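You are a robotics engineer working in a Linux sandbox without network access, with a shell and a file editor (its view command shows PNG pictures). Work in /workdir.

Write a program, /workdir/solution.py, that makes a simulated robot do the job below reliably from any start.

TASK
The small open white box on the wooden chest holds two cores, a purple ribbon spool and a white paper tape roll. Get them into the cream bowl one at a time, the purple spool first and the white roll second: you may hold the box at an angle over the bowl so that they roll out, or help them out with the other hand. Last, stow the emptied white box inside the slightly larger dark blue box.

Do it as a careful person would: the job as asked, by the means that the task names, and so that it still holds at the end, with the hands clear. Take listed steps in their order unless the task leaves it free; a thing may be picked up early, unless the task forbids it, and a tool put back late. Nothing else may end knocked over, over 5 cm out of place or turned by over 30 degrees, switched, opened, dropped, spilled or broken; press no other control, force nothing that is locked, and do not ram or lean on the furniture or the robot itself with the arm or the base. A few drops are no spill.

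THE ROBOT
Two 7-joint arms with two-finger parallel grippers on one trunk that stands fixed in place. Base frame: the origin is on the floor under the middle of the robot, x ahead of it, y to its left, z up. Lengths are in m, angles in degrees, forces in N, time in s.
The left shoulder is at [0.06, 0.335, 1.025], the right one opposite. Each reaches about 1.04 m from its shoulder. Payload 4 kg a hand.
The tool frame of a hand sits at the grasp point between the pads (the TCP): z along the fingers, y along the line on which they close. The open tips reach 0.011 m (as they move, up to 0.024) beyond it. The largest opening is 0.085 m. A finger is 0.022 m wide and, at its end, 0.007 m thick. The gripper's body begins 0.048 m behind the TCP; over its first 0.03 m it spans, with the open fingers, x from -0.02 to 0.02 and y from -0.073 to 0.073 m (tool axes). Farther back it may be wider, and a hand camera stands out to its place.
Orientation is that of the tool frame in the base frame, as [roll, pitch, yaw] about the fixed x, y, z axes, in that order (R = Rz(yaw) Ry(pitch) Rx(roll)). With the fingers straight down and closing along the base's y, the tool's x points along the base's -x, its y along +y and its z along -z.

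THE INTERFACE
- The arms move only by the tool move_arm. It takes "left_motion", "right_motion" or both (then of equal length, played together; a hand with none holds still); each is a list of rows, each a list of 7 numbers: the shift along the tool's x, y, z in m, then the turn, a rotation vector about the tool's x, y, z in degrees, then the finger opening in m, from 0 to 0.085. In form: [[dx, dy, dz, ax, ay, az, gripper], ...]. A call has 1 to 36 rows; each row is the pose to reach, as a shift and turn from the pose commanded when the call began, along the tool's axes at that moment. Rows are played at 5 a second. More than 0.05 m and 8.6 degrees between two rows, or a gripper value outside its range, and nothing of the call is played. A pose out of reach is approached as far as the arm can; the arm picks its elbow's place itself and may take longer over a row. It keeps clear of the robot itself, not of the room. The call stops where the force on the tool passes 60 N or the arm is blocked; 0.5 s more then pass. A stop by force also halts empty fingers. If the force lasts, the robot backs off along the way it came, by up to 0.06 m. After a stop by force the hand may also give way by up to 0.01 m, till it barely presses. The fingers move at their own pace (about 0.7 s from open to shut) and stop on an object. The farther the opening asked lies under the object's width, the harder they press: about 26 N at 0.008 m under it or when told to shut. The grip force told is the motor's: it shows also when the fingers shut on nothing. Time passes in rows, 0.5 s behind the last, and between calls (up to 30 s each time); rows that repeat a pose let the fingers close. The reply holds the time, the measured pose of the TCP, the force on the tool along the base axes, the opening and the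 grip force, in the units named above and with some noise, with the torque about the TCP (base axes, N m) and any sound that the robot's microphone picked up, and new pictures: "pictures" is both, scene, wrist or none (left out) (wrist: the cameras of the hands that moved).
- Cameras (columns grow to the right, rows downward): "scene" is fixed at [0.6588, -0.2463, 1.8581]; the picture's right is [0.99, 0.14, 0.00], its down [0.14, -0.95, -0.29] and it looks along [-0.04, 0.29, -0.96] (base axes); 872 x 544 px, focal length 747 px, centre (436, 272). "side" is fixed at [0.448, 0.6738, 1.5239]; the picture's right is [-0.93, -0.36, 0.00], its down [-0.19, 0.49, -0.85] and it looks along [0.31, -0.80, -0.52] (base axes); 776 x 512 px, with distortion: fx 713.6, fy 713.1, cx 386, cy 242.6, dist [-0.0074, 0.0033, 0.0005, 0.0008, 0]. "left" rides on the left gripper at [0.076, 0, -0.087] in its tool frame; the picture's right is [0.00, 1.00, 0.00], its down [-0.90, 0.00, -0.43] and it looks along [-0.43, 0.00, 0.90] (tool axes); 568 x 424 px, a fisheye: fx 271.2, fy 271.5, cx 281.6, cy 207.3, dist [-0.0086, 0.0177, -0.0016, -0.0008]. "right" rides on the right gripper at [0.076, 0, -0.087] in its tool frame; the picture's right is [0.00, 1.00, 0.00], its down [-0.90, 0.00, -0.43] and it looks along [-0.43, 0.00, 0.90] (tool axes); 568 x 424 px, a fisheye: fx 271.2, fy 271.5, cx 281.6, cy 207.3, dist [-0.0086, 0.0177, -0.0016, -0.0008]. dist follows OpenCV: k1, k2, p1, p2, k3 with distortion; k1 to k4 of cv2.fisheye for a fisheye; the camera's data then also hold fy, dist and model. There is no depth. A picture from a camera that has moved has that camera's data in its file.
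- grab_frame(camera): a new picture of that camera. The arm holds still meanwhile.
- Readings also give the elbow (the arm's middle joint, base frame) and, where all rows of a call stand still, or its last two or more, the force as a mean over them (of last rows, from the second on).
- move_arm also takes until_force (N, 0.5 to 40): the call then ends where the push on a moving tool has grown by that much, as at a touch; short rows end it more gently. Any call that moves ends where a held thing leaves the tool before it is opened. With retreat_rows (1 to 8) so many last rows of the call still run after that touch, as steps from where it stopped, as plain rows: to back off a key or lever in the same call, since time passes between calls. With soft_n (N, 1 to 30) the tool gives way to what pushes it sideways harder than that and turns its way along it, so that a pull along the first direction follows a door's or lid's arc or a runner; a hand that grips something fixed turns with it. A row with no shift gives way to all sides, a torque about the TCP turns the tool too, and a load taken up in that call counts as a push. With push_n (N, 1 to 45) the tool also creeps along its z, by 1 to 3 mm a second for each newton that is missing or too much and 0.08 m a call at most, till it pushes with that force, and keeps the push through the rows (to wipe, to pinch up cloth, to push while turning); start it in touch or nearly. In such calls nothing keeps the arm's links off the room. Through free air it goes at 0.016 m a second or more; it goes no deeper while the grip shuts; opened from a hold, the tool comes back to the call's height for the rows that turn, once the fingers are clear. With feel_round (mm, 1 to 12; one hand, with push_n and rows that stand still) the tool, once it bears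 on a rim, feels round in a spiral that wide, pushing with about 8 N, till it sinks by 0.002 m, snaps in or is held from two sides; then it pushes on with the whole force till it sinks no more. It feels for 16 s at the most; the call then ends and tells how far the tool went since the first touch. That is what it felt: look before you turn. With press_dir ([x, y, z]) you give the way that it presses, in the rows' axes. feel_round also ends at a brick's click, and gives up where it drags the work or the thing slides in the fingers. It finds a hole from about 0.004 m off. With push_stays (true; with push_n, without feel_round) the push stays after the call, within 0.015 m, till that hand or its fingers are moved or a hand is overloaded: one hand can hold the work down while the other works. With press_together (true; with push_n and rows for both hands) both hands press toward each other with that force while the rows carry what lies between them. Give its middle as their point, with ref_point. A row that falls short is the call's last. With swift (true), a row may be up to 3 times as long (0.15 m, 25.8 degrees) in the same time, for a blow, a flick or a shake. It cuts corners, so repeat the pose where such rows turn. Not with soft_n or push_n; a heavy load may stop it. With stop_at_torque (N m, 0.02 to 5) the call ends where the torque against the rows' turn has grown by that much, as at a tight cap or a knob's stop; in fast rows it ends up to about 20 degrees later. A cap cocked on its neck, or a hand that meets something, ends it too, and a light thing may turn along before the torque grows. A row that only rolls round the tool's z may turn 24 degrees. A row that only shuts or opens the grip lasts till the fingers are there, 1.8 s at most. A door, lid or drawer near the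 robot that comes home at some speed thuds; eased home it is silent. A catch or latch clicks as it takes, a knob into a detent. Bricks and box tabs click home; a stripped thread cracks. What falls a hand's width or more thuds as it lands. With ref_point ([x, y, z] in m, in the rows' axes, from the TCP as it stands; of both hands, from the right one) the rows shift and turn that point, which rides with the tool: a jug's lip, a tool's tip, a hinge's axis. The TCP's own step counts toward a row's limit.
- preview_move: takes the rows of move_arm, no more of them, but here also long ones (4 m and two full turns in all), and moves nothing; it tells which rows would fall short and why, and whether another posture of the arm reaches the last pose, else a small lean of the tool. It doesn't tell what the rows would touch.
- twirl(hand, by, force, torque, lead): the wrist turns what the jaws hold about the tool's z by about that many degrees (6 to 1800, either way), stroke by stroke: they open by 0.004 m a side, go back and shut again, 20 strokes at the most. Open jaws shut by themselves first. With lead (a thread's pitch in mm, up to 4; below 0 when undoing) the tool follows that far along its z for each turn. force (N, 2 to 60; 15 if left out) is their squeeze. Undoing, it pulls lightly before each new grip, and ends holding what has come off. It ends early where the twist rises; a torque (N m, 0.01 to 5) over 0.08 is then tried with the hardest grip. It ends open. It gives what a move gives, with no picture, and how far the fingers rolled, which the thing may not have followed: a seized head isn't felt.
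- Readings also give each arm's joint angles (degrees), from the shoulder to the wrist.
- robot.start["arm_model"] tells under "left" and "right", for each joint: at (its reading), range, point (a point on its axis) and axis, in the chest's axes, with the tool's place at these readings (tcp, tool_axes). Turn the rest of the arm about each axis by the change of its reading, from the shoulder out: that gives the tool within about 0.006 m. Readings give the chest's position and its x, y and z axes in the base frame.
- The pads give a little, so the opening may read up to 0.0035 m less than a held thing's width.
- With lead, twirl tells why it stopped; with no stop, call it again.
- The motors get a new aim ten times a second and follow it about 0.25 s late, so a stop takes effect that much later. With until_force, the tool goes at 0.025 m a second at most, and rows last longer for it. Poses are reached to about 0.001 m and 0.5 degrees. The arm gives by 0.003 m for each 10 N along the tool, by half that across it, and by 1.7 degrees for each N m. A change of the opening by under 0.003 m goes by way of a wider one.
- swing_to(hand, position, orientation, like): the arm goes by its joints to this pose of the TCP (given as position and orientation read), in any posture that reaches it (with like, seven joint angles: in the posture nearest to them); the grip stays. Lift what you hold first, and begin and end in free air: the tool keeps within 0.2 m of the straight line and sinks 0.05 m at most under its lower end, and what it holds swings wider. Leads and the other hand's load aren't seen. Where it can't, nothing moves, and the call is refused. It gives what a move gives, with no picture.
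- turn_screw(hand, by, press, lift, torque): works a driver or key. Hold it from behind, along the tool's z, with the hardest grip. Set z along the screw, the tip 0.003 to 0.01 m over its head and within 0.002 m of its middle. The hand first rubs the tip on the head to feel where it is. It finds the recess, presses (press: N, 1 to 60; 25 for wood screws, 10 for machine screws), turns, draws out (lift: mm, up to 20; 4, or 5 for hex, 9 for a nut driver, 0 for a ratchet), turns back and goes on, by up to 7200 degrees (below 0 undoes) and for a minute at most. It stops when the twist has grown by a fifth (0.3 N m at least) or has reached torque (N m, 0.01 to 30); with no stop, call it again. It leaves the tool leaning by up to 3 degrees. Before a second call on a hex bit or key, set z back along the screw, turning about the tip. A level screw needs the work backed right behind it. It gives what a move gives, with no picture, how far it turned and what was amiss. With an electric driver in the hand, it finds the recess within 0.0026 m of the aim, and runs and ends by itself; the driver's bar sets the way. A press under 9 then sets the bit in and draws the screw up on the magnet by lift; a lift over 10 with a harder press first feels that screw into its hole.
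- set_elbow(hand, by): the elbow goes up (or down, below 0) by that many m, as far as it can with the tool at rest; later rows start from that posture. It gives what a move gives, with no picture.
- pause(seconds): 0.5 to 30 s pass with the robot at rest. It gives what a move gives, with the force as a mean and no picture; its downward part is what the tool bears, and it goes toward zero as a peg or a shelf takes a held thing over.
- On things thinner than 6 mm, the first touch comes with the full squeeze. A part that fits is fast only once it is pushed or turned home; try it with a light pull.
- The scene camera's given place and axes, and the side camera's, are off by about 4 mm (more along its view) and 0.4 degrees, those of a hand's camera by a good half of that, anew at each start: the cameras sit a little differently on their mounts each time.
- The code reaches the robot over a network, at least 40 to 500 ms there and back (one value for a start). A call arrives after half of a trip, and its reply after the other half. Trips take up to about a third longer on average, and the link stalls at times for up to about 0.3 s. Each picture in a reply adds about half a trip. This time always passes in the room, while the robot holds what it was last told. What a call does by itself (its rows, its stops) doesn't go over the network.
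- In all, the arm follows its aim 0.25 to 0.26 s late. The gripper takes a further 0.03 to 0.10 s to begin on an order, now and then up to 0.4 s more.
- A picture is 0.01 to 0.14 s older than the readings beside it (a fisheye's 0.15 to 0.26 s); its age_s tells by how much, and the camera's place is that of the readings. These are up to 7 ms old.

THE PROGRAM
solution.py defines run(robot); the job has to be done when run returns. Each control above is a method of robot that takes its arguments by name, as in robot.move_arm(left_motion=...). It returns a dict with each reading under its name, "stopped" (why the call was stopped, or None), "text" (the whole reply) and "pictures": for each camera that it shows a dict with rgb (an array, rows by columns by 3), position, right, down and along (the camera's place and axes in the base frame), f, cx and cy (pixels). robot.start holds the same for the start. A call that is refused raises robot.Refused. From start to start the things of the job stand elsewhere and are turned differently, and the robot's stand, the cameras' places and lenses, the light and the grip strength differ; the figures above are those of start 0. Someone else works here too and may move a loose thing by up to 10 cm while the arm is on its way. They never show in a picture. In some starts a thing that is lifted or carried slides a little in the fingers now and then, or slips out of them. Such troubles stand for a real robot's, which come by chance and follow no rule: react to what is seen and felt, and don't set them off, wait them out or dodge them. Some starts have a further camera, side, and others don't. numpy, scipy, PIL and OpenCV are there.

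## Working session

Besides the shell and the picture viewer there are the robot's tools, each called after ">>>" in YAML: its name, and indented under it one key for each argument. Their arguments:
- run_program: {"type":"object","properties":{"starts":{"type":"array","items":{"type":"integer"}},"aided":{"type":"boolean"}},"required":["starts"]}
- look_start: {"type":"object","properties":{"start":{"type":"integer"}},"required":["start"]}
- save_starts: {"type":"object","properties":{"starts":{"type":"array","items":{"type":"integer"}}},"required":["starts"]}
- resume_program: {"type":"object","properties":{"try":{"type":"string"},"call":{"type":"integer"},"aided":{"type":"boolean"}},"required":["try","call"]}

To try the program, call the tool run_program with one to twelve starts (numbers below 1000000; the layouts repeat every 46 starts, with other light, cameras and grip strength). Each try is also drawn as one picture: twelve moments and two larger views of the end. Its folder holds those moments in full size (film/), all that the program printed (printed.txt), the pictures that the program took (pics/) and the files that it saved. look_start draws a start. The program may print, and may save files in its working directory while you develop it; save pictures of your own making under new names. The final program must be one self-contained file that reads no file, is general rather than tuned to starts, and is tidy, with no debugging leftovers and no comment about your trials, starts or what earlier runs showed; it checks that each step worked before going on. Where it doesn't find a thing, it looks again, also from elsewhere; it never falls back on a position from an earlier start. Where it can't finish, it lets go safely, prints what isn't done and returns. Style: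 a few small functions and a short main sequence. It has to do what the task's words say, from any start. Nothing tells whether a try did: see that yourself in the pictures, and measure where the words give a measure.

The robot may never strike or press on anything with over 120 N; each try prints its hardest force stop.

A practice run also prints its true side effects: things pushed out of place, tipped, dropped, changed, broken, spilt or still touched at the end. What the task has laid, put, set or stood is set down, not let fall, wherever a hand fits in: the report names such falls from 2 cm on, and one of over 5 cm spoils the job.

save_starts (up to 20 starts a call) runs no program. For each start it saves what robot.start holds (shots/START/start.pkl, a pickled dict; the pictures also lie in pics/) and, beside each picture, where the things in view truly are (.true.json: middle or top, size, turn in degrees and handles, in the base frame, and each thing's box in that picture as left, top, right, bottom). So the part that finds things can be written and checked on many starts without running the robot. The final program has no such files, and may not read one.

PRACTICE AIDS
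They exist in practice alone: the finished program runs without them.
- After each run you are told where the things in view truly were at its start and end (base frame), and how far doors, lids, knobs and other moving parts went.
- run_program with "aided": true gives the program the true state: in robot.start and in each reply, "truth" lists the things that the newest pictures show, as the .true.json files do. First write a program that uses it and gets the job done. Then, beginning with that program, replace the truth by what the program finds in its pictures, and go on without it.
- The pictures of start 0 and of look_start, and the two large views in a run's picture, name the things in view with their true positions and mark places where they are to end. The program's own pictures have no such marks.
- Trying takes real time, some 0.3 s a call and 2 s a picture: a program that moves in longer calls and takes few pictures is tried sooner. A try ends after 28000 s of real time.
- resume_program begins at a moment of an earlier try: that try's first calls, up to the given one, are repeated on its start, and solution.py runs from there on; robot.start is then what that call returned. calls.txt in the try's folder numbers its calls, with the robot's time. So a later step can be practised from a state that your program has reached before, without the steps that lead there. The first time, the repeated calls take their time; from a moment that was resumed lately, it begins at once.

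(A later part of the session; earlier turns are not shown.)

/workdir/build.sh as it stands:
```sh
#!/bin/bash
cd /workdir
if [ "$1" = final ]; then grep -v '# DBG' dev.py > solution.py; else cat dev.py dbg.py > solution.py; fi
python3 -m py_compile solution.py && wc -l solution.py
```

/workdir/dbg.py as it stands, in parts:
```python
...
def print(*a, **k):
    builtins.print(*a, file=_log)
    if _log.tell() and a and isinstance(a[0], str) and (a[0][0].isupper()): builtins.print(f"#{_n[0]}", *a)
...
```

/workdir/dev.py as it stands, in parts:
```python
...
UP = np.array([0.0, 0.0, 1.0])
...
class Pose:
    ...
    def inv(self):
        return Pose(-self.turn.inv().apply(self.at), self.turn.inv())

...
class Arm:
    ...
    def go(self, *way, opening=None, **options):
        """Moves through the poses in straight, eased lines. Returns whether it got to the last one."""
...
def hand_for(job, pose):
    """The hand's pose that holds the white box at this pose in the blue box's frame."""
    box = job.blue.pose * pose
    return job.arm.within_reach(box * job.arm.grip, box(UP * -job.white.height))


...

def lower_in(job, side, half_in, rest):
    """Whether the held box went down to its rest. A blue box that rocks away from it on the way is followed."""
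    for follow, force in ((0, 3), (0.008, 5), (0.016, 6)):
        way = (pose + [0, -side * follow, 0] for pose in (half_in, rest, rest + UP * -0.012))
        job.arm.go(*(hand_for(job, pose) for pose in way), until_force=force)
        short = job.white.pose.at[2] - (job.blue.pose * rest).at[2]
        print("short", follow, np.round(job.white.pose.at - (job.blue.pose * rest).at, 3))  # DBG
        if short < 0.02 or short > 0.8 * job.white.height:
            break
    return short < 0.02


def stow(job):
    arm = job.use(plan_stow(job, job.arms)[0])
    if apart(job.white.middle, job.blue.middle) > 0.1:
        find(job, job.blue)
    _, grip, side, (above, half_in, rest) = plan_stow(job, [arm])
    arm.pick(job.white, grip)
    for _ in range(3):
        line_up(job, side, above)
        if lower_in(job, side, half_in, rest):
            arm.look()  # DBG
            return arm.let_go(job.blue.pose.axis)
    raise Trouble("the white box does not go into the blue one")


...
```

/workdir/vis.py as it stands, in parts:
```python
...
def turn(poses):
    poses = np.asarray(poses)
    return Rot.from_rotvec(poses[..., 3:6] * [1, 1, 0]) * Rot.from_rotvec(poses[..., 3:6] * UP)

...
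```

>>> run_program:
  starts: [132,178,224,270]
  aided: true

```text
start 132: the program ran to its end; ended at 289 s after 113 calls; force stops 0; side effects: blue box was pushed out of place; picture: runs/032_start132/film.png
truly, at the start (base frame, m): purple ribbon spool middle [0.667, 0.127, 0.88], turned 180.0 degrees; scrap bowl middle [0.64, -0.09, 0.888], turned 180.0 degrees; white tape roll middle [0.618, 0.078, 0.872], turned 180.0 degrees; small white gift box middle [0.64, 0.1, 0.894], turned 180.0 degrees; small blue gift box middle [0.905, 0.041, 0.927], turned 111.0 degrees; red wrapping cloth middle [0.705, -0.352, 0.863], its own corners [[0.544, -0.185, 0.862], [0.54, -0.49, 0.866], [0.846, -0.507, 0.864], [0.852, -0.202, 0.863]], 100% lying open; felted pressing board middle [0.703, -0.35, 0.856], turned -90.0 degrees; heat press power key middle [0.618, 0.3, 0.88], slid to -0.0 (shut 0.0, open 0.002)
truly, at the end (base frame, m): purple ribbon spool middle [0.665, -0.11, 0.88], turned -122.0 degrees; scrap bowl middle [0.64, -0.09, 0.888], turned 180.0 degrees; white tape roll middle [0.62, -0.078, 0.872], turned 170.0 degrees; small white gift box middle [0.915, 0.034, 0.904], turned -165.0 degrees; small blue gift box middle [0.921, 0.028, 0.91], turned 103.0 degrees; heat press power key middle [0.618, 0.3, 0.88], slid to -0.0 (shut 0.0, open 0.002); red wrapping cloth middle [0.705, -0.352, 0.863], its own corners [[0.544, -0.185, 0.862], [0.54, -0.49, 0.866], [0.846, -0.507, 0.864], [0.852, -0.202, 0.863]], 100% lying open; felted pressing board middle [0.703, -0.35, 0.856], turned -90.0 degrees
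truly, parts that move: heat press power key slides from 0 (shut) to 2 (open) mm: -0 at the start, -0 to -0 on the way, -0 at the end; top paper chest drawer slides from 0 (shut) to 453 (open) mm: 0 at the start, 0 to 0 on the way, 0 at the end; heat press lid turns from 0 (shut) to 55 (open) degrees: 54.9 at the start, 54.9 to 54.9 on the way, 54.9 at the end; second paper chest drawer slides from 0 (shut) to 453 (open) mm: 0 at the start, 0 to 0 on the way, 0 at the end
#73 Trouble: the blue box is no longer where it was
#113 Done.

start 178: the program ran to its end; ended at 208 s after 85 calls; force stops 0; side effects: none; picture: runs/032_start178/film.png
truly, at the start (base frame, m): purple ribbon spool middle [0.667, 0.127, 0.88], turned 180.0 degrees; scrap bowl middle [0.64, -0.09, 0.888], turned -180.0 degrees; white tape roll middle [0.618, 0.078, 0.872], turned 180.0 degrees; small white gift box middle [0.64, 0.1, 0.894], turned 180.0 degrees; small blue gift box middle [0.905, 0.041, 0.927], turned 111.0 degrees
truly, at the end (base frame, m): purple ribbon spool middle [0.66, -0.106, 0.88], turned -149.0 degrees; scrap bowl middle [0.639, -0.09, 0.888], turned -180.0 degrees; white tape roll middle [0.613, -0.088, 0.872], turned -108.0 degrees; small white gift box middle [0.907, 0.044, 0.915], turned -157.0 degrees; small blue gift box middle [0.916, 0.04, 0.923], turned 113.0 degrees; heat press power key middle [0.617, 0.3, 0.88], slid to -0.0 (shut 0.0, open 0.002); red wrapping cloth middle [0.705, -0.352, 0.863], its own corners [[0.544, -0.185, 0.862], [0.54, -0.489, 0.866], [0.847, -0.506, 0.864], [0.852, -0.202, 0.863]], 100% lying open; felted pressing board middle [0.703, -0.35, 0.856], turned -90.0 degrees
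truly, parts that move: heat press power key slides from 0 (shut) to 2 (open) mm: -0 at the start, -0 to -0 on the way, -0 at the end; top paper chest drawer slides from 0 (shut) to 453 (open) mm: 0 at the start, 0 to 0 on the way, 0 at the end; heat press lid turns from 0 (shut) to 55 (open) degrees: 54.9 at the start, 54.9 to 54.9 on the way, 54.9 at the end; second paper chest drawer slides from 0 (shut) to 453 (open) mm: 0 at the start, 0 to 0 on the way, 0 at the end
#85 Done.

start 224: the program ran to its end; ended at 231 s after 85 calls; force stops 0; side effects: none; picture: runs/032_start224/film.png
truly, at the start (base frame, m): purple ribbon spool middle [0.667, 0.127, 0.88], turned 180.0 degrees; scrap bowl middle [0.64, -0.09, 0.888], turned 180.0 degrees; white tape roll middle [0.618, 0.078, 0.872], turned 180.0 degrees; small white gift box middle [0.64, 0.1, 0.894], turned 180.0 degrees; small blue gift box middle [0.905, 0.041, 0.927], turned 111.0 degrees; heat press power key middle [0.618, 0.3, 0.88], slid to -0.0 (shut 0.0, open 0.002); red wrapping cloth middle [0.705, -0.352, 0.863], its own corners [[0.544, -0.185, 0.862], [0.54, -0.49, 0.866], [0.846, -0.507, 0.864], [0.852, -0.202, 0.863]], 100% lying open; felted pressing board middle [0.703, -0.35, 0.856], turned -90.0 degrees
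truly, at the end (base frame, m): purple ribbon spool middle [0.654, -0.101, 0.88], turned -133.0 degrees; scrap bowl middle [0.634, -0.085, 0.888], turned -180.0 degrees; white tape roll middle [0.614, -0.069, 0.872], turned 159.0 degrees; small white gift box middle [0.904, 0.04, 0.912], turned -158.0 degrees; small blue gift box middle [0.915, 0.035, 0.919], turned 112.0 degrees; heat press power key middle [0.618, 0.3, 0.88], slid to -0.0 (shut 0.0, open 0.002); red wrapping cloth middle [0.705, -0.352, 0.863], its own corners [[0.544, -0.185, 0.862], [0.54, -0.49, 0.866], [0.846, -0.507, 0.864], [0.852, -0.202, 0.863]], 100% lying open; felted pressing board middle [0.703, -0.35, 0.856], turned -90.0 degrees
truly, parts that move: heat press power key slides from 0 (shut) to 2 (open) mm: -0 at the start, -0 to -0 on the way, -0 at the end; top paper chest drawer slides from 0 (shut) to 453 (open) mm: 0 at the start, 0 to 0 on the way, 0 at the end; heat press lid turns from 0 (shut) to 55 (open) degrees: 54.9 at the start, 54.9 to 54.9 on the way, 54.9 at the end; second paper chest drawer slides from 0 (shut) to 453 (open) mm: 0 at the start, 0 to 0 on the way, 0 at the end
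#85 Done.

start 270: the program ran to its end; ended at 281 s after 112 calls; force stops 0; side effects: blue box was pushed out of place; picture: runs/032_start270/film.png
truly, at the start (base frame, m): purple ribbon spool middle [0.667, 0.127, 0.88], turned 180.0 degrees; scrap bowl middle [0.64, -0.09, 0.888], turned 180.0 degrees; white tape roll middle [0.618, 0.078, 0.872], turned 180.0 degrees; small white gift box middle [0.64, 0.1, 0.894], turned 180.0 degrees; small blue gift box middle [0.905, 0.041, 0.927], turned 111.0 degrees; red wrapping cloth middle [0.705, -0.352, 0.863], its own corners [[0.544, -0.185, 0.862], [0.54, -0.49, 0.866], [0.846, -0.507, 0.864], [0.852, -0.202, 0.863]], 100% lying open; felted pressing board middle [0.703, -0.35, 0.856], turned -90.0 degrees
truly, at the end (base frame, m): purple ribbon spool middle [0.657, -0.107, 0.88], turned -151.0 degrees; scrap bowl middle [0.635, -0.089, 0.888], turned -180.0 degrees; white tape roll middle [0.61, -0.086, 0.872], turned -115.0 degrees; small white gift box middle [0.914, 0.04, 0.906], turned -160.0 degrees; small blue gift box middle [0.92, 0.036, 0.912], turned 105.0 degrees; heat press power key middle [0.618, 0.3, 0.88], slid to -0.0 (shut 0.0, open 0.002); red wrapping cloth middle [0.705, -0.352, 0.863], its own corners [[0.544, -0.185, 0.862], [0.54, -0.49, 0.866], [0.846, -0.507, 0.864], [0.852, -0.202, 0.863]], 100% lying open; felted pressing board middle [0.703, -0.35, 0.856], turned -90.0 degrees
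truly, parts that move: heat press power key slides from 0 (shut) to 2 (open) mm: -0 at the start, -0 to -0 on the way, -0 at the end; top paper chest drawer slides from 0 (shut) to 453 (open) mm: 0 at the start, 0 to 0 on the way, 0 at the end; heat press lid turns from 0 (shut) to 55 (open) degrees: 54.9 at the start, 54.9 to 54.9 on the way, 54.9 at the end; second paper chest drawer slides from 0 (shut) to 453 (open) mm: 0 at the start, 0 to 0 on the way, 0 at the end
#73 Trouble: the blue box is no longer where it was
#112 Done.
```

```bash
cd /workdir && for s in 132 178 224 270; do echo == $s; sed -n '/^mv#6[67]/,$p' runs/032_start$s/log.txt | grep -h "^stow\|^short\|^slide\|^within\|^back\|^Trouble\|truth.*blue\|line_up/confirm\|recognise blue" | cut -c1-130 | uniq; done
```

```text
== 132
    truth#68 small blue gift box [0.91, 0.033, 0.919] 110.0 14
short 0 [-0.011  0.028  0.06 ]
    truth#69 small blue gift box [0.917, 0.033, 0.917] 110.0 12
short 0.008 [-0.002  0.004  0.036]
    truth#70 small blue gift box [0.918, 0.029, 0.911] 109.0 7
short 0.016 [ 0.001 -0.005  0.026]
  fit#73 line_up/confirm blue box v0.20 [0.911 0.045 0.924] tilt 22.6 yaw 15 err [-6 15 11] tilt* 8 yawerr -1.7
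  fit#73 line_up/confirm blue box v0.36 [0.915 0.016 0.924] tilt 22.6 yaw 15 err [ -2 -14  11] tilt* 8 yawerr -2.4
Trouble: the blue box is no longer where it was
stow left 1 28 [-0.005  0.057 -0.027] 0.032 -0.0051 17 37
  fit#85 find/recognise blue box v0.74 [0.92  0.027 0.911] tilt 8.8 yaw 17 err [ 3 -3 -2] tilt* 8 yawerr -0.1
stow left 1 46 [ 0.005  0.057 -0.024] 0.032 -0.0051 17 34
  fit#92 line_up/confirm blue box v0.57 [0.922 0.029 0.911] tilt 8.8 yaw 17 err [ 5 -1 -2] tilt* 8 yawerr -0.0
    truth#96 small blue gift box [0.92, 0.027, 0.913] 108.0 6
short 0 [-0.005  0.015  0.069]
    truth#97 small blue gift box [0.925, 0.024, 0.91] 106.0 5
short 0.008 [ 0.002 -0.006 -0.007]
  fit#104 is_stowed/recognise blue box v0.66 [0.924 0.025 0.908] tilt 6.1 yaw 14 err [ 3 -3 -2] tilt* 6 yawerr 0.6
within [-0.005  0.008 -0.011] 1.1
  fit#108 is_stowed/recognise blue box v0.65 [0.922 0.032 0.903] tilt 1.7 yaw 13 err [ 1  4 -7] tilt* 6 yawerr 0.1
within [-0.004  0.007 -0.008] 8.2
back [-0.013  0.008  0.   ] 7.0
== 178
    truth#68 small blue gift box [0.91, 0.032, 0.92] 110.0 14
short 0 [-0.012  0.027  0.058]
    truth#69 small blue gift box [0.915, 0.035, 0.923] 111.0 18
short 0.008 [ 0.003 -0.01  -0.007]
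    truth#72 small blue gift box [0.916, 0.04, 0.923] 113.0 18
  fit#76 is_stowed/recognise blue box v0.69 [0.919 0.04  0.926] tilt 17.3 yaw 24 err [3 0 3] tilt* 18 yawerr 0.5
within [-0.007  0.007 -0.011] 1.3
  fit#80 is_stowed/recognise blue box v0.61 [0.917 0.042 0.914] tilt 15.4 yaw 23 err [ 1  2 -9] tilt* 18 yawerr 0.2
  fit#80 is_stowed/recognise blue box v0.58 [0.924 0.039 0.923] tilt 20.2 yaw 26 err [ 8 -1  0] tilt* 18 yawerr 2.7
within [-0.004  0.004 -0.001] 3.0
back [-0.008  0.003  0.   ] -2.0
== 224
    truth#68 small blue gift box [0.91, 0.031, 0.92] 110.0 13
short 0 [-0.01   0.027  0.056]
    truth#69 small blue gift box [0.915, 0.033, 0.918] 111.0 13
short 0.008 [-0.002  0.     0.017]
  fit#76 is_stowed/recognise blue box v0.69 [0.913 0.036 0.922] tilt 15.2 yaw 22 err [-2  1  3] tilt* 14 yawerr -0.0
within [-0.008  0.008 -0.011] 1.4
  fit#80 is_stowed/recognise blue box v0.65 [0.913 0.037 0.921] tilt 12.3 yaw 22 err [-2  2  2] tilt* 14 yawerr 0.3
within [-0.009  0.009 -0.011] 4.1
back [-0.01   0.005  0.   ] -1.0
== 270
    truth#68 small blue gift box [0.912, 0.031, 0.92] 111.0 13
short 0 [-0.007  0.026  0.057]
    truth#69 small blue gift box [0.916, 0.027, 0.915] 111.0 8
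short 0.008 [-0.005  0.     0.03 ]
    truth#70 small blue gift box [0.919, 0.029, 0.913] 111.0 8
short 0.016 [ 0.002 -0.006  0.025]
  fit#73 line_up/confirm blue box v0.23 [0.911 0.031 0.929] tilt 22.3 yaw 14 err [-8  2 15] tilt* 9 yawerr -5.8
  fit#73 line_up/confirm blue box v0.34 [0.915 0.017 0.929] tilt 22.3 yaw 18 err [ -4 -12  15] tilt* 9 yawerr -2.3
Trouble: the blue box is no longer where it was
stow left 1 28 [ 0.     0.057 -0.027] 0.032 -0.0051 17 36
  fit#85 find/recognise blue box v0.71 [0.92  0.029 0.916] tilt 9.6 yaw 20 err [1 0 2] tilt* 9 yawerr -0.0
stow left 1 46 [ 0.005  0.057 -0.024] 0.032 -0.0051 17 37
  fit#92 line_up/confirm blue box v0.54 [0.919 0.029 0.916] tilt 9.6 yaw 20 err [0 0 2] tilt* 9 yawerr -0.3
    truth#96 small blue gift box [0.926, 0.03, 0.911] 108.0 6
short 0 [ 0.001 -0.002 -0.008]
    truth#99 small blue gift box [0.92, 0.036, 0.912] 105.0 7
  fit#103 is_stowed/recognise blue box v0.67 [0.922 0.035 0.914] tilt 7.3 yaw 15 err [ 2 -1  2] tilt* 7 yawerr 0.5
within [-0.005  0.005 -0.011] 1.1
  fit#107 is_stowed/recognise blue box v0.63 [0.924 0.039 0.907] tilt 5.4 yaw 16 err [ 4  3 -5] tilt* 7 yawerr 0.5
within [-0.008  0.004 -0.005] 2.7
back [-0.018  0.003  0.   ] 5.0
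```

```bash
cd /workdir && python3 - <<'E'
s=open('dev.py').read()
a=s.index("def lower_in("); b=s.index("def stow(job)")
s=s[:a]+'''def lower_in(job, side, half_in, rest):
    """Lowers the held box gently, and tells whether it got to its rest.

    Its foot starts on the low side, clear of whatever props the blue box up, and follows if that box rocks away.
    """
    downhill = job.blue.pose.turn.inv().apply(-UP) * (1 - UP)
    way = [Pose(0.028 * downhill + UP * (job.white.height - 0.02)), half_in, rest, rest + UP * -0.012]
    for _ in range(3):
        job.arm.go(*(hand_for(job, pose) for pose in way), until_force=3)
        short = job.white.pose.at[2] - (job.blue.pose * rest).at[2]
        print("short", _, np.round(job.white.pose.at - (job.blue.pose * rest).at, 3))  # DBG
        if short < 0.02 or short > 0.8 * job.white.height:
            break
        way = [pose + [0, -side * 0.008, 0] for pose in way[-3:]]
    return short < 0.02


'''+s[b:]
open('dev.py','w').write(s)
E
./build.sh; cat > t23.sh <<'E'
for d in runs/$1_*; do echo == $d; sed -n '/^stow/,$p' $d/log.txt | grep -h "^short\|^slide\|^within\|^Trouble\|truth.*blue" | sed 's/small blue gift box//' | cut -c1-100 | uniq; done
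E
```

```text
873 solution.py
```

>>> run_program:
  starts: [132,270,316]
  aided: true

```text
start 132: the program ran to its end; ended at 671 s after 286 calls; force stops 0; side effects: none; picture: runs/033_start132/film.png
truly, at the start (base frame, m): purple ribbon spool middle [0.667, 0.127, 0.88], turned 180.0 degrees; scrap bowl middle [0.64, -0.09, 0.888], turned 180.0 degrees; white tape roll middle [0.618, 0.078, 0.872], turned 180.0 degrees; small white gift box middle [0.64, 0.1, 0.894], turned 180.0 degrees; small blue gift box middle [0.905, 0.041, 0.927], turned 111.0 degrees; red wrapping cloth middle [0.705, -0.352, 0.863], its own corners [[0.544, -0.185, 0.862], [0.54, -0.49, 0.866], [0.846, -0.507, 0.864], [0.852, -0.202, 0.863]], 100% lying open; felted pressing board middle [0.703, -0.35, 0.856], turned -90.0 degrees; heat press power key middle [0.618, 0.3, 0.88], slid to -0.0 (shut 0.0, open 0.002)
truly, at the end (base frame, m): purple ribbon spool middle [0.663, -0.109, 0.88], turned -131.0 degrees; scrap bowl middle [0.639, -0.09, 0.888], turned 180.0 degrees; white tape roll middle [0.614, -0.09, 0.872], turned -161.0 degrees; small white gift box middle [0.604, 0.146, 0.894], turned -180.0 degrees; small blue gift box middle [0.909, 0.031, 0.928], turned 115.0 degrees; heat press power key middle [0.618, 0.3, 0.88], slid to -0.0 (shut 0.0, open 0.002); red wrapping cloth middle [0.705, -0.352, 0.863], its own corners [[0.544, -0.185, 0.862], [0.54, -0.49, 0.866], [0.846, -0.507, 0.864], [0.852, -0.202, 0.863]], 100% lying open; felted pressing board middle [0.703, -0.35, 0.856], turned -90.0 degrees
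truly, parts that move: heat press power key slides from 0 (shut) to 2 (open) mm: -0 at the start, -0 to -0 on the way, -0 at the end; top paper chest drawer slides from 0 (shut) to 453 (open) mm: 0 at the start, 0 to 0 on the way, 0 at the end; heat press lid turns from 0 (shut) to 55 (open) degrees: 54.9 at the start, 54.9 to 55 on the way, 55 at the end; second paper chest drawer slides from 0 (shut) to 453 (open) mm: 0 at the start, 0 to 0 on the way, 0 at the end
#82 Trouble: the white box does not go into the blue one
#119 Trouble: the white box does not go into the blue one
#135 Trouble: the fingers did not close on the white box
#170 Trouble: the white box does not go into the blue one
#216 Trouble: the blue box is no longer where it was
#235 Trouble: the blue box is no longer where it was
#254 Trouble: the blue box is no longer where it was
#273 Trouble: the blue box is no longer where it was
#286 Not done: stow the white box in the blue one; leave the blue box in its place

start 270: the program ran to its end; ended at 594 s after 258 calls; force stops 0; side effects: none; picture: runs/033_start270/film.png
truly, at the start (base frame, m): purple ribbon spool middle [0.667, 0.127, 0.88], turned 180.0 degrees; scrap bowl middle [0.64, -0.09, 0.888], turned 180.0 degrees; white tape roll middle [0.618, 0.078, 0.872], turned 180.0 degrees; small white gift box middle [0.64, 0.1, 0.894], turned 180.0 degrees; small blue gift box middle [0.905, 0.041, 0.927], turned 111.0 degrees; red wrapping cloth middle [0.705, -0.352, 0.863], its own corners [[0.544, -0.185, 0.862], [0.54, -0.49, 0.866], [0.846, -0.507, 0.864], [0.852, -0.202, 0.863]], 100% lying open; felted pressing board middle [0.703, -0.35, 0.856], turned -90.0 degrees
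truly, at the end (base frame, m): purple ribbon spool middle [0.66, -0.107, 0.88], turned -154.0 degrees; scrap bowl middle [0.638, -0.089, 0.888], turned 180.0 degrees; white tape roll middle [0.618, -0.073, 0.872], turned -148.0 degrees; small white gift box middle [0.913, 0.039, 0.925], turned -154.0 degrees; small blue gift box middle [0.915, 0.034, 0.934], turned 116.0 degrees; heat press power key middle [0.618, 0.3, 0.88], slid to -0.0 (shut 0.0, open 0.002); red wrapping cloth middle [0.705, -0.352, 0.863], its own corners [[0.544, -0.185, 0.862], [0.54, -0.49, 0.866], [0.846, -0.507, 0.864], [0.852, -0.202, 0.863]], 100% lying open; felted pressing board middle [0.703, -0.35, 0.856], turned -90.0 degrees
truly, parts that move: heat press power key slides from 0 (shut) to 2 (open) mm: -0 at the start, -0 to -0 on the way, -0 at the end; top paper chest drawer slides from 0 (shut) to 453 (open) mm: 0 at the start, 0 to 0 on the way, 0 at the end; heat press lid turns from 0 (shut) to 55 (open) degrees: 54.9 at the start, 54.9 to 54.9 on the way, 54.9 at the end; second paper chest drawer slides from 0 (shut) to 453 (open) mm: 0 at the start, 0 to 0 on the way, 0 at the end; iron heat dial turns from 0 (shut) to 270 (open) degrees: 0 at the start, 0 to 0 on the way, 0 at the end
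#82 Trouble: the white box does not go into the blue one
#119 Trouble: the white box does not go into the blue one
#154 Trouble: the blue box was not found
#185 Trouble: the blue box was not found
#212 Trouble: the blue box was not found
#258 Done.

start 316: the program ran to its end; ended at 245 s after 101 calls; force stops 0; side effects: none; picture: runs/033_start316/film.png
truly, at the start (base frame, m): purple ribbon spool middle [0.667, 0.127, 0.88], turned 180.0 degrees; scrap bowl middle [0.64, -0.09, 0.888], turned 180.0 degrees; white tape roll middle [0.618, 0.078, 0.872], turned 180.0 degrees; small white gift box middle [0.64, 0.1, 0.894], turned 180.0 degrees; small blue gift box middle [0.905, 0.041, 0.927], turned 111.0 degrees; heat press power key middle [0.618, 0.3, 0.88], slid to -0.0 (shut 0.0, open 0.002)
truly, at the end (base frame, m): purple ribbon spool middle [0.666, -0.072, 0.88], turned 141.0 degrees; scrap bowl middle [0.64, -0.09, 0.888], turned 180.0 degrees; white tape roll middle [0.617, -0.1, 0.872], turned -147.0 degrees; small white gift box middle [0.902, 0.044, 0.917], turned -160.0 degrees; small blue gift box middle [0.913, 0.04, 0.924], turned 111.0 degrees; heat press power key middle [0.618, 0.3, 0.88], slid to -0.0 (shut 0.0, open 0.002); red wrapping cloth middle [0.705, -0.352, 0.863], its own corners [[0.544, -0.185, 0.862], [0.54, -0.49, 0.866], [0.846, -0.507, 0.864], [0.852, -0.202, 0.863]], 100% lying open; felted pressing board middle [0.703, -0.35, 0.856], turned -90.0 degrees
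truly, parts that move: heat press power key slides from 0 (shut) to 2 (open) mm: -0 at the start, -0 to -0 on the way, -0 at the end; top paper chest drawer slides from 0 (shut) to 453 (open) mm: 0 at the start, 0 to 0 on the way, 0 at the end; heat press lid turns from 0 (shut) to 55 (open) degrees: 54.9 at the start, 54.9 to 54.9 on the way, 54.9 at the end; second paper chest drawer slides from 0 (shut) to 453 (open) mm: 0 at the start, 0 to 0 on the way, 0 at the end
#64 Trouble: the white box slipped out of the fingers
#101 Done.
```

```bash
cd /workdir && bash t23.sh 033
```

```text
== runs/033_start132
short 0 [-0.019  0.047  0.076]
short 0 [-0.019  0.048  0.077]
short 0 [-0.019  0.048  0.075]
Trouble: the white box does not go into the blue one
short 0 [-0.018  0.047  0.077]
short 0 [-0.02   0.047  0.076]
    truth#119  [0.906, 0.033, 0.925] 110.0 20
short 0 [-0.019  0.047  0.076]
Trouble: the white box does not go into the blue one
Trouble: the fingers did not close on the white box
short 0 [-0.019  0.045  0.078]
    truth#163  [0.908, 0.03, 0.925] 112.0 21
short 0 [-0.022  0.044  0.076]
    truth#170  [0.91, 0.028, 0.925] 113.0 21
short 0 [-0.023  0.044  0.077]
Trouble: the white box does not go into the blue one
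    truth#171  [0.909, 0.031, 0.928] 115.0 25
Trouble: the blue box is no longer where it was
== runs/033_start270
short 0 [-0.018  0.047  0.073]
short 0 [-0.019  0.047  0.076]
short 0 [-0.019  0.047  0.074]
Trouble: the white box does not go into the blue one
short 0 [-0.019  0.046  0.071]
short 0 [-0.023  0.048  0.074]
short 0 [-0.021  0.046  0.074]
Trouble: the white box does not go into the blue one
Trouble: the blue box was not found
    truth#242  [0.915, 0.031, 0.935] 113.0 34
short 0 [-0.001  0.003  0.007]
within [-0.001  0.007 -0.012] 2.6
within [-0.     0.007 -0.012] 1.5
== runs/033_start316
Trouble: the white box slipped out of the fingers
    truth#85  [0.915, 0.036, 0.921] 111.0 16
short 0 [ 0.002 -0.001 -0.006]
within [-0.008  0.008 -0.009] 1.3
within [-0.008  0.009 -0.009] 0.3
```

```bash
cd /workdir; L=runs/033_start132/log.txt; sed -n '/^mv#122/,/^mv#141/p' $L | sed 's/stopped in row \([0-9]*\).*/STOP row \1/;s/small //;s/gift //' | cut -c1-135 | uniq | head -40; echo ...; grep "fit#\(18\|19\|20\|21\|22\).*blue" $L | cut -c1-125 | head -16; echo; grep "fit#1[2-5].*blue" runs/033_start270/log.txt | cut -c1-125 | head -12
```

```text
mv#122 t288.4 l [0.63  0.155 0.929] e[0 1 1] 0.3 F[-0.4, -0.9, 0.3] o0.0055 g0.0 j4:96 
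mv#123 t290.6 l [0.63  0.153 1.015] e[ 0 -1  0] 0.2 F[0.0, 0.9, 0.4] o0.0055 g0.1 j4:88 
mv#124 t292.8 l [0.638 0.139 1.031] e[0 1 0] 0.4 F[0.9, 0.1, 0.0] o0.0853 g0.1 j4:76 
mv#126 t295.1 l [0.612 0.073 1.03 ] e[ 1 -1 -1] 0.1 F[-0.6, 0.1, 0.2] o0.0853 g0.0 j4:75 
  fit#127 find/recognise white box v0.61 [0.644 0.095 0.894] tilt 0.0 yaw 0 err [ 3 -2 -1] tilt* 0 yawerr -0.6
  fit#127 find/recognise white box v0.70 [0.644 0.095 0.89 ] tilt 0.9 yaw 1 err [ 3 -2 -4] tilt* 0 yawerr -0.5
stow left 1 28 [-0.005  0.057 -0.027] 0.032 -0.0051 18 37
mv#128 t302.1 l [0.854 0.106 1.079] e[0 0 1] 0.2 F[-0.5, -0.4, 0.8] o0.0853 g0.0 j4:35 
mv#130 t304.3 l [0.835 0.044 1.078] e[ 2 -1  0] 0.2 F[-0.8, 0.2, 0.3] o0.0853 g0.1 j4:34 
  fit#131 find/recognise blue box v0.56 [0.904 0.034 0.915] tilt 17.2 yaw 20 err [ -2  -1 -12] tilt* 23 yawerr -0.9
  fit#131 find/recognise blue box v0.75 [0.909 0.033 0.925] tilt 23.4 yaw 21 err [ 3 -2 -2] tilt* 23 yawerr 0.3
stow left 1 28 [-0.005  0.057 -0.027] 0.032 -0.0051 18 38
mv#132 t310.6 l [0.607 0.152 1.006] e[-1  1 -2] 0.4 F[0.2, -0.8, 0.0] o0.024 g0.1 j4:93 
  fit#133 pick/confirm white box v0.75 [0.645 0.096 0.89 ] tilt 0.9 yaw 0 err [ 4 -1 -4] tilt* 0 yawerr -0.5
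  fit#133 pick/confirm white box v0.75 [0.645 0.096 0.89 ] tilt 0.9 yaw 1 err [ 4 -1 -4] tilt* 0 yawerr -0.5
    truth#134 white box [0.605, 0.143, 0.894] -179.0 0
mv#134 t316.5 l [0.629 0.151 0.927] e[ 0 -1 -1] 0.3 F[-0.3, -0.4, 1.5] o0.024 g0.1 j4:96 4
mv#135 t318.1 l [0.629 0.152 0.927] e[ 0 -1  0] 0.4 F[0.0, 0.3, 0.1] o0.0002 g36.6 j4:97 
Trouble: the fingers did not close on the white box
mv#136 t319.8 l [0.629 0.152 0.927] e[0 0 0] 0.3 F[-0.2, -0.6, -0.7] o0.0039 g0.0 j4:97 
mv#137 t322.0 l [0.628 0.152 1.014] e[-1  0  0] 0.2 F[0.3, 0.3, 0.1] o0.0039 g0.1 j4:88 
mv#138 t324.2 l [0.636 0.129 1.031] e[1 1 0] 0.2 F[-0.1, -0.2, -0.2] o0.0852 g0.0 j4:75 
mv#140 t326.3 l [0.614 0.077 1.029] e[ 1  0 -2] 0.2 F[-0.6, -0.3, 0.2] o0.0852 g0.1 j4:76 
  fit#141 find/recognise white box v0.67 [0.608 0.14  0.894] tilt 0.0 yaw 0 err [ 3 -3 -1] tilt* 0 yawerr -0.6
stow left 1 28 [-0.005  0.057 -0.027] 0.032 -0.0051 15 38
mv#142 t332.2 l [0.855 0.097 1.08 ] e[0 1 0] 0.3 F[1.1, 0.9, -0.2] o0.0852 g0.1 j4:26 
mv#144 t334.2 l [0.837 0.04  1.079] e[ 1 -1 -1] 0.2 F[0.1, 0.4, 0.3] o0.0852 g0.2 j4:26 
  fit#145 find/recognise blue box v0.59 [0.908 0.035 0.921] tilt 18.3 yaw 22 err [ 2  0 -6] tilt* 23 yawerr 0.7
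  fit#145 find/recognise blue box v0.68 [0.909 0.033 0.923] tilt 22.0 yaw 22 err [ 3 -2 -4] tilt* 23 yawerr 0.7
stow left 1 31 [ 0.     0.057 -0.026] 0.032 -0.0051 15 38
mv#146 t341.1 l [0.571 0.197 1.011] e[-2 -1  1] 0.3 F[0.1, 0.4, -0.3] o0.0238 g0.1 j4:106 
  fit#147 pick/confirm white box v0.67 [0.608 0.143 0.894] tilt 0.0 yaw 0 err [ 3  0 -1] tilt* 0 yawerr -0.6
  fit#147 pick/confirm white box v0.67 [0.608 0.143 0.894] tilt 0.0 yaw 0 err [ 3  0 -1] tilt* 0 yawerr -0.5
mv#148 t346.9 l [0.596 0.2   0.93 ] e[0 0 0] 0.3 F[-0.1, 0.2, 0.3] o0.0238 g0.0 j4:110 4
mv#149 t348.7 l [0.596 0.2   0.93 ] e[0 0 0] 0.2 F[0.1, 0.3, -0.1] o0.003 g39.0 j4:110 
    truth#150 white box [0.605, 0.141, 1.027] -180.0 0
mv#150 t350.9 l [0.596 0.199 1.064] e[ 0 -2  1] 0.2 F[0.6, -0.3, -0.6] o0.003 g39.2 j4:95 
    truth#151 white box [0.865, -0.004, 1.056] -158.0 22
mv#151 t354.1 l [0.832 0.055 1.068] e[1 1 0] 0.3 F[0.2, 0.0, 0.0] o0.003 g38.9 j4:40 
  fit#152 measure_load/confirm white box v0.64 [ 0.87  -0.007  1.052] tilt 22.9 yaw 22 err [ 5 -3 -4] tilt* 22 yawerr -0.3
...
  fit#182 find/recognise blue box v0.34 [0.91  0.032 0.918] tilt 13.2 yaw 24 err [  1   1 -10] tilt* 25 yawerr -1.1
  fit#182 find/recognise blue box v0.38 [0.913 0.03  0.924] tilt 22.8 yaw 25 err [ 4 -1 -4] tilt* 25 yawerr -0.3
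  fit#184 search/recognise blue box v0.41 [0.921 0.006 0.935] tilt 16.3 yaw 25 err [ 12 -25   7] tilt* 25 yawerr -0.3
  fit#184 search/recognise blue box v0.42 [0.92  0.007 0.942] tilt 16.8 yaw 25 err [ 11 -24  14] tilt* 25 yawerr -0.0
  fit#188 find/recognise blue box v0.32 [0.911 0.033 0.915] tilt 15.2 yaw 24 err [  2   2 -13] tilt* 25 yawerr -1.0
  fit#188 find/recognise blue box v0.32 [0.911 0.034 0.912] tilt 14.5 yaw 24 err [  2   3 -16] tilt* 25 yawerr -0.6
  fit#189 search/recognise blue box v0.38 [0.914 0.039 0.93 ] tilt 19.1 yaw 24 err [5 8 2] tilt* 25 yawerr -0.9
  fit#189 search/recognise blue box v0.40 [0.913 0.04  0.932] tilt 20.2 yaw 23 err [4 9 4] tilt* 25 yawerr -1.6
  fit#193 find/recognise blue box v0.33 [0.911 0.036 0.913] tilt 10.5 yaw 26 err [  2   5 -15] tilt* 25 yawerr 1.0
  fit#193 find/recognise blue box v0.32 [0.911 0.036 0.914] tilt 11.1 yaw 26 err [  2   5 -14] tilt* 25 yawerr 1.3
  fit#195 search/recognise blue box v0.45 [0.659 0.275 0.92 ] tilt 15.7 yaw 3 err [-250  244   -8] tilt* 25 yawerr -22.0
  fit#195 search/recognise blue box v0.47 [0.46  0.371 0.952] tilt 45.6 yaw -11 err [-449  340   24] tilt* 25 yawerr -35.7
  fit#199 find/recognise blue box v0.28 [0.681 0.291 0.913] tilt 16.9 yaw 1 err [-228  260  -15] tilt* 25 yawerr -24.4
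  fit#199 find/recognise blue box v0.28 [0.679 0.291 0.918] tilt 15.2 yaw 1 err [-230  260  -10] tilt* 25 yawerr -24.1
  fit#201 search/recognise blue box v0.48 [0.644 0.357 0.917] tilt 4.9 yaw 15 err [-265  326  -11] tilt* 25 yawerr -10.4
  fit#201 search/recognise blue box v0.48 [0.756 0.263 0.951] tilt 39.6 yaw -16 err [-153  232   23] tilt* 25 yawerr -40.8

  fit#131 find/recognise blue box v0.26 [0.858 0.188 0.898] tilt 3.1 yaw 23 err [-49 153 -35] tilt* 32 yawerr -0.7
  fit#131 find/recognise blue box v0.30 [0.904 0.033 0.924] tilt 28.2 yaw 22 err [-3 -2 -9] tilt* 32 yawerr -2.1
  fit#133 search/recognise blue box v0.45 [0.915 0.027 0.938] tilt 16.8 yaw 24 err [ 8 -8  5] tilt* 32 yawerr -0.0
  fit#133 search/recognise blue box v0.69 [0.913 0.03  0.947] tilt 31.8 yaw 24 err [ 6 -5 14] tilt* 32 yawerr 0.4
  fit#137 find/recognise blue box v0.27 [0.854 0.187 0.9  ] tilt 4.4 yaw 23 err [-53 152 -33] tilt* 32 yawerr -0.7
  fit#137 find/recognise blue box v0.25 [0.905 0.036 0.923] tilt 20.7 yaw 22 err [ -2   1 -10] tilt* 32 yawerr -1.9
  fit#138 search/recognise blue box v0.41 [0.887 0.048 0.932] tilt 22.3 yaw 15 err [-20  13  -1] tilt* 32 yawerr -9.0
  fit#138 search/recognise blue box v0.47 [0.889 0.036 0.939] tilt 32.6 yaw 11 err [-18   1   6] tilt* 32 yawerr -12.7
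  fit#142 find/recognise blue box v0.24 [0.851 0.19  0.914] tilt 13.1 yaw 24 err [-56 155 -19] tilt* 32 yawerr 0.3
  fit#142 find/recognise blue box v0.22 [ 0.791 -0.045  0.93 ] tilt 34.7 yaw 24 err [-116  -80   -3] tilt* 32 yawerr -0.2
  fit#144 search/recognise blue box v0.52 [0.692 0.294 0.9  ] tilt 2.6 yaw -1 err [-215  259  -33] tilt* 32 yawerr -25.3
  fit#144 search/recognise blue box v0.64 [ 0.759 -0.343  0.949] tilt 31.3 yaw 3 err [-148 -378   16] tilt* 32 yawerr -20.7
```

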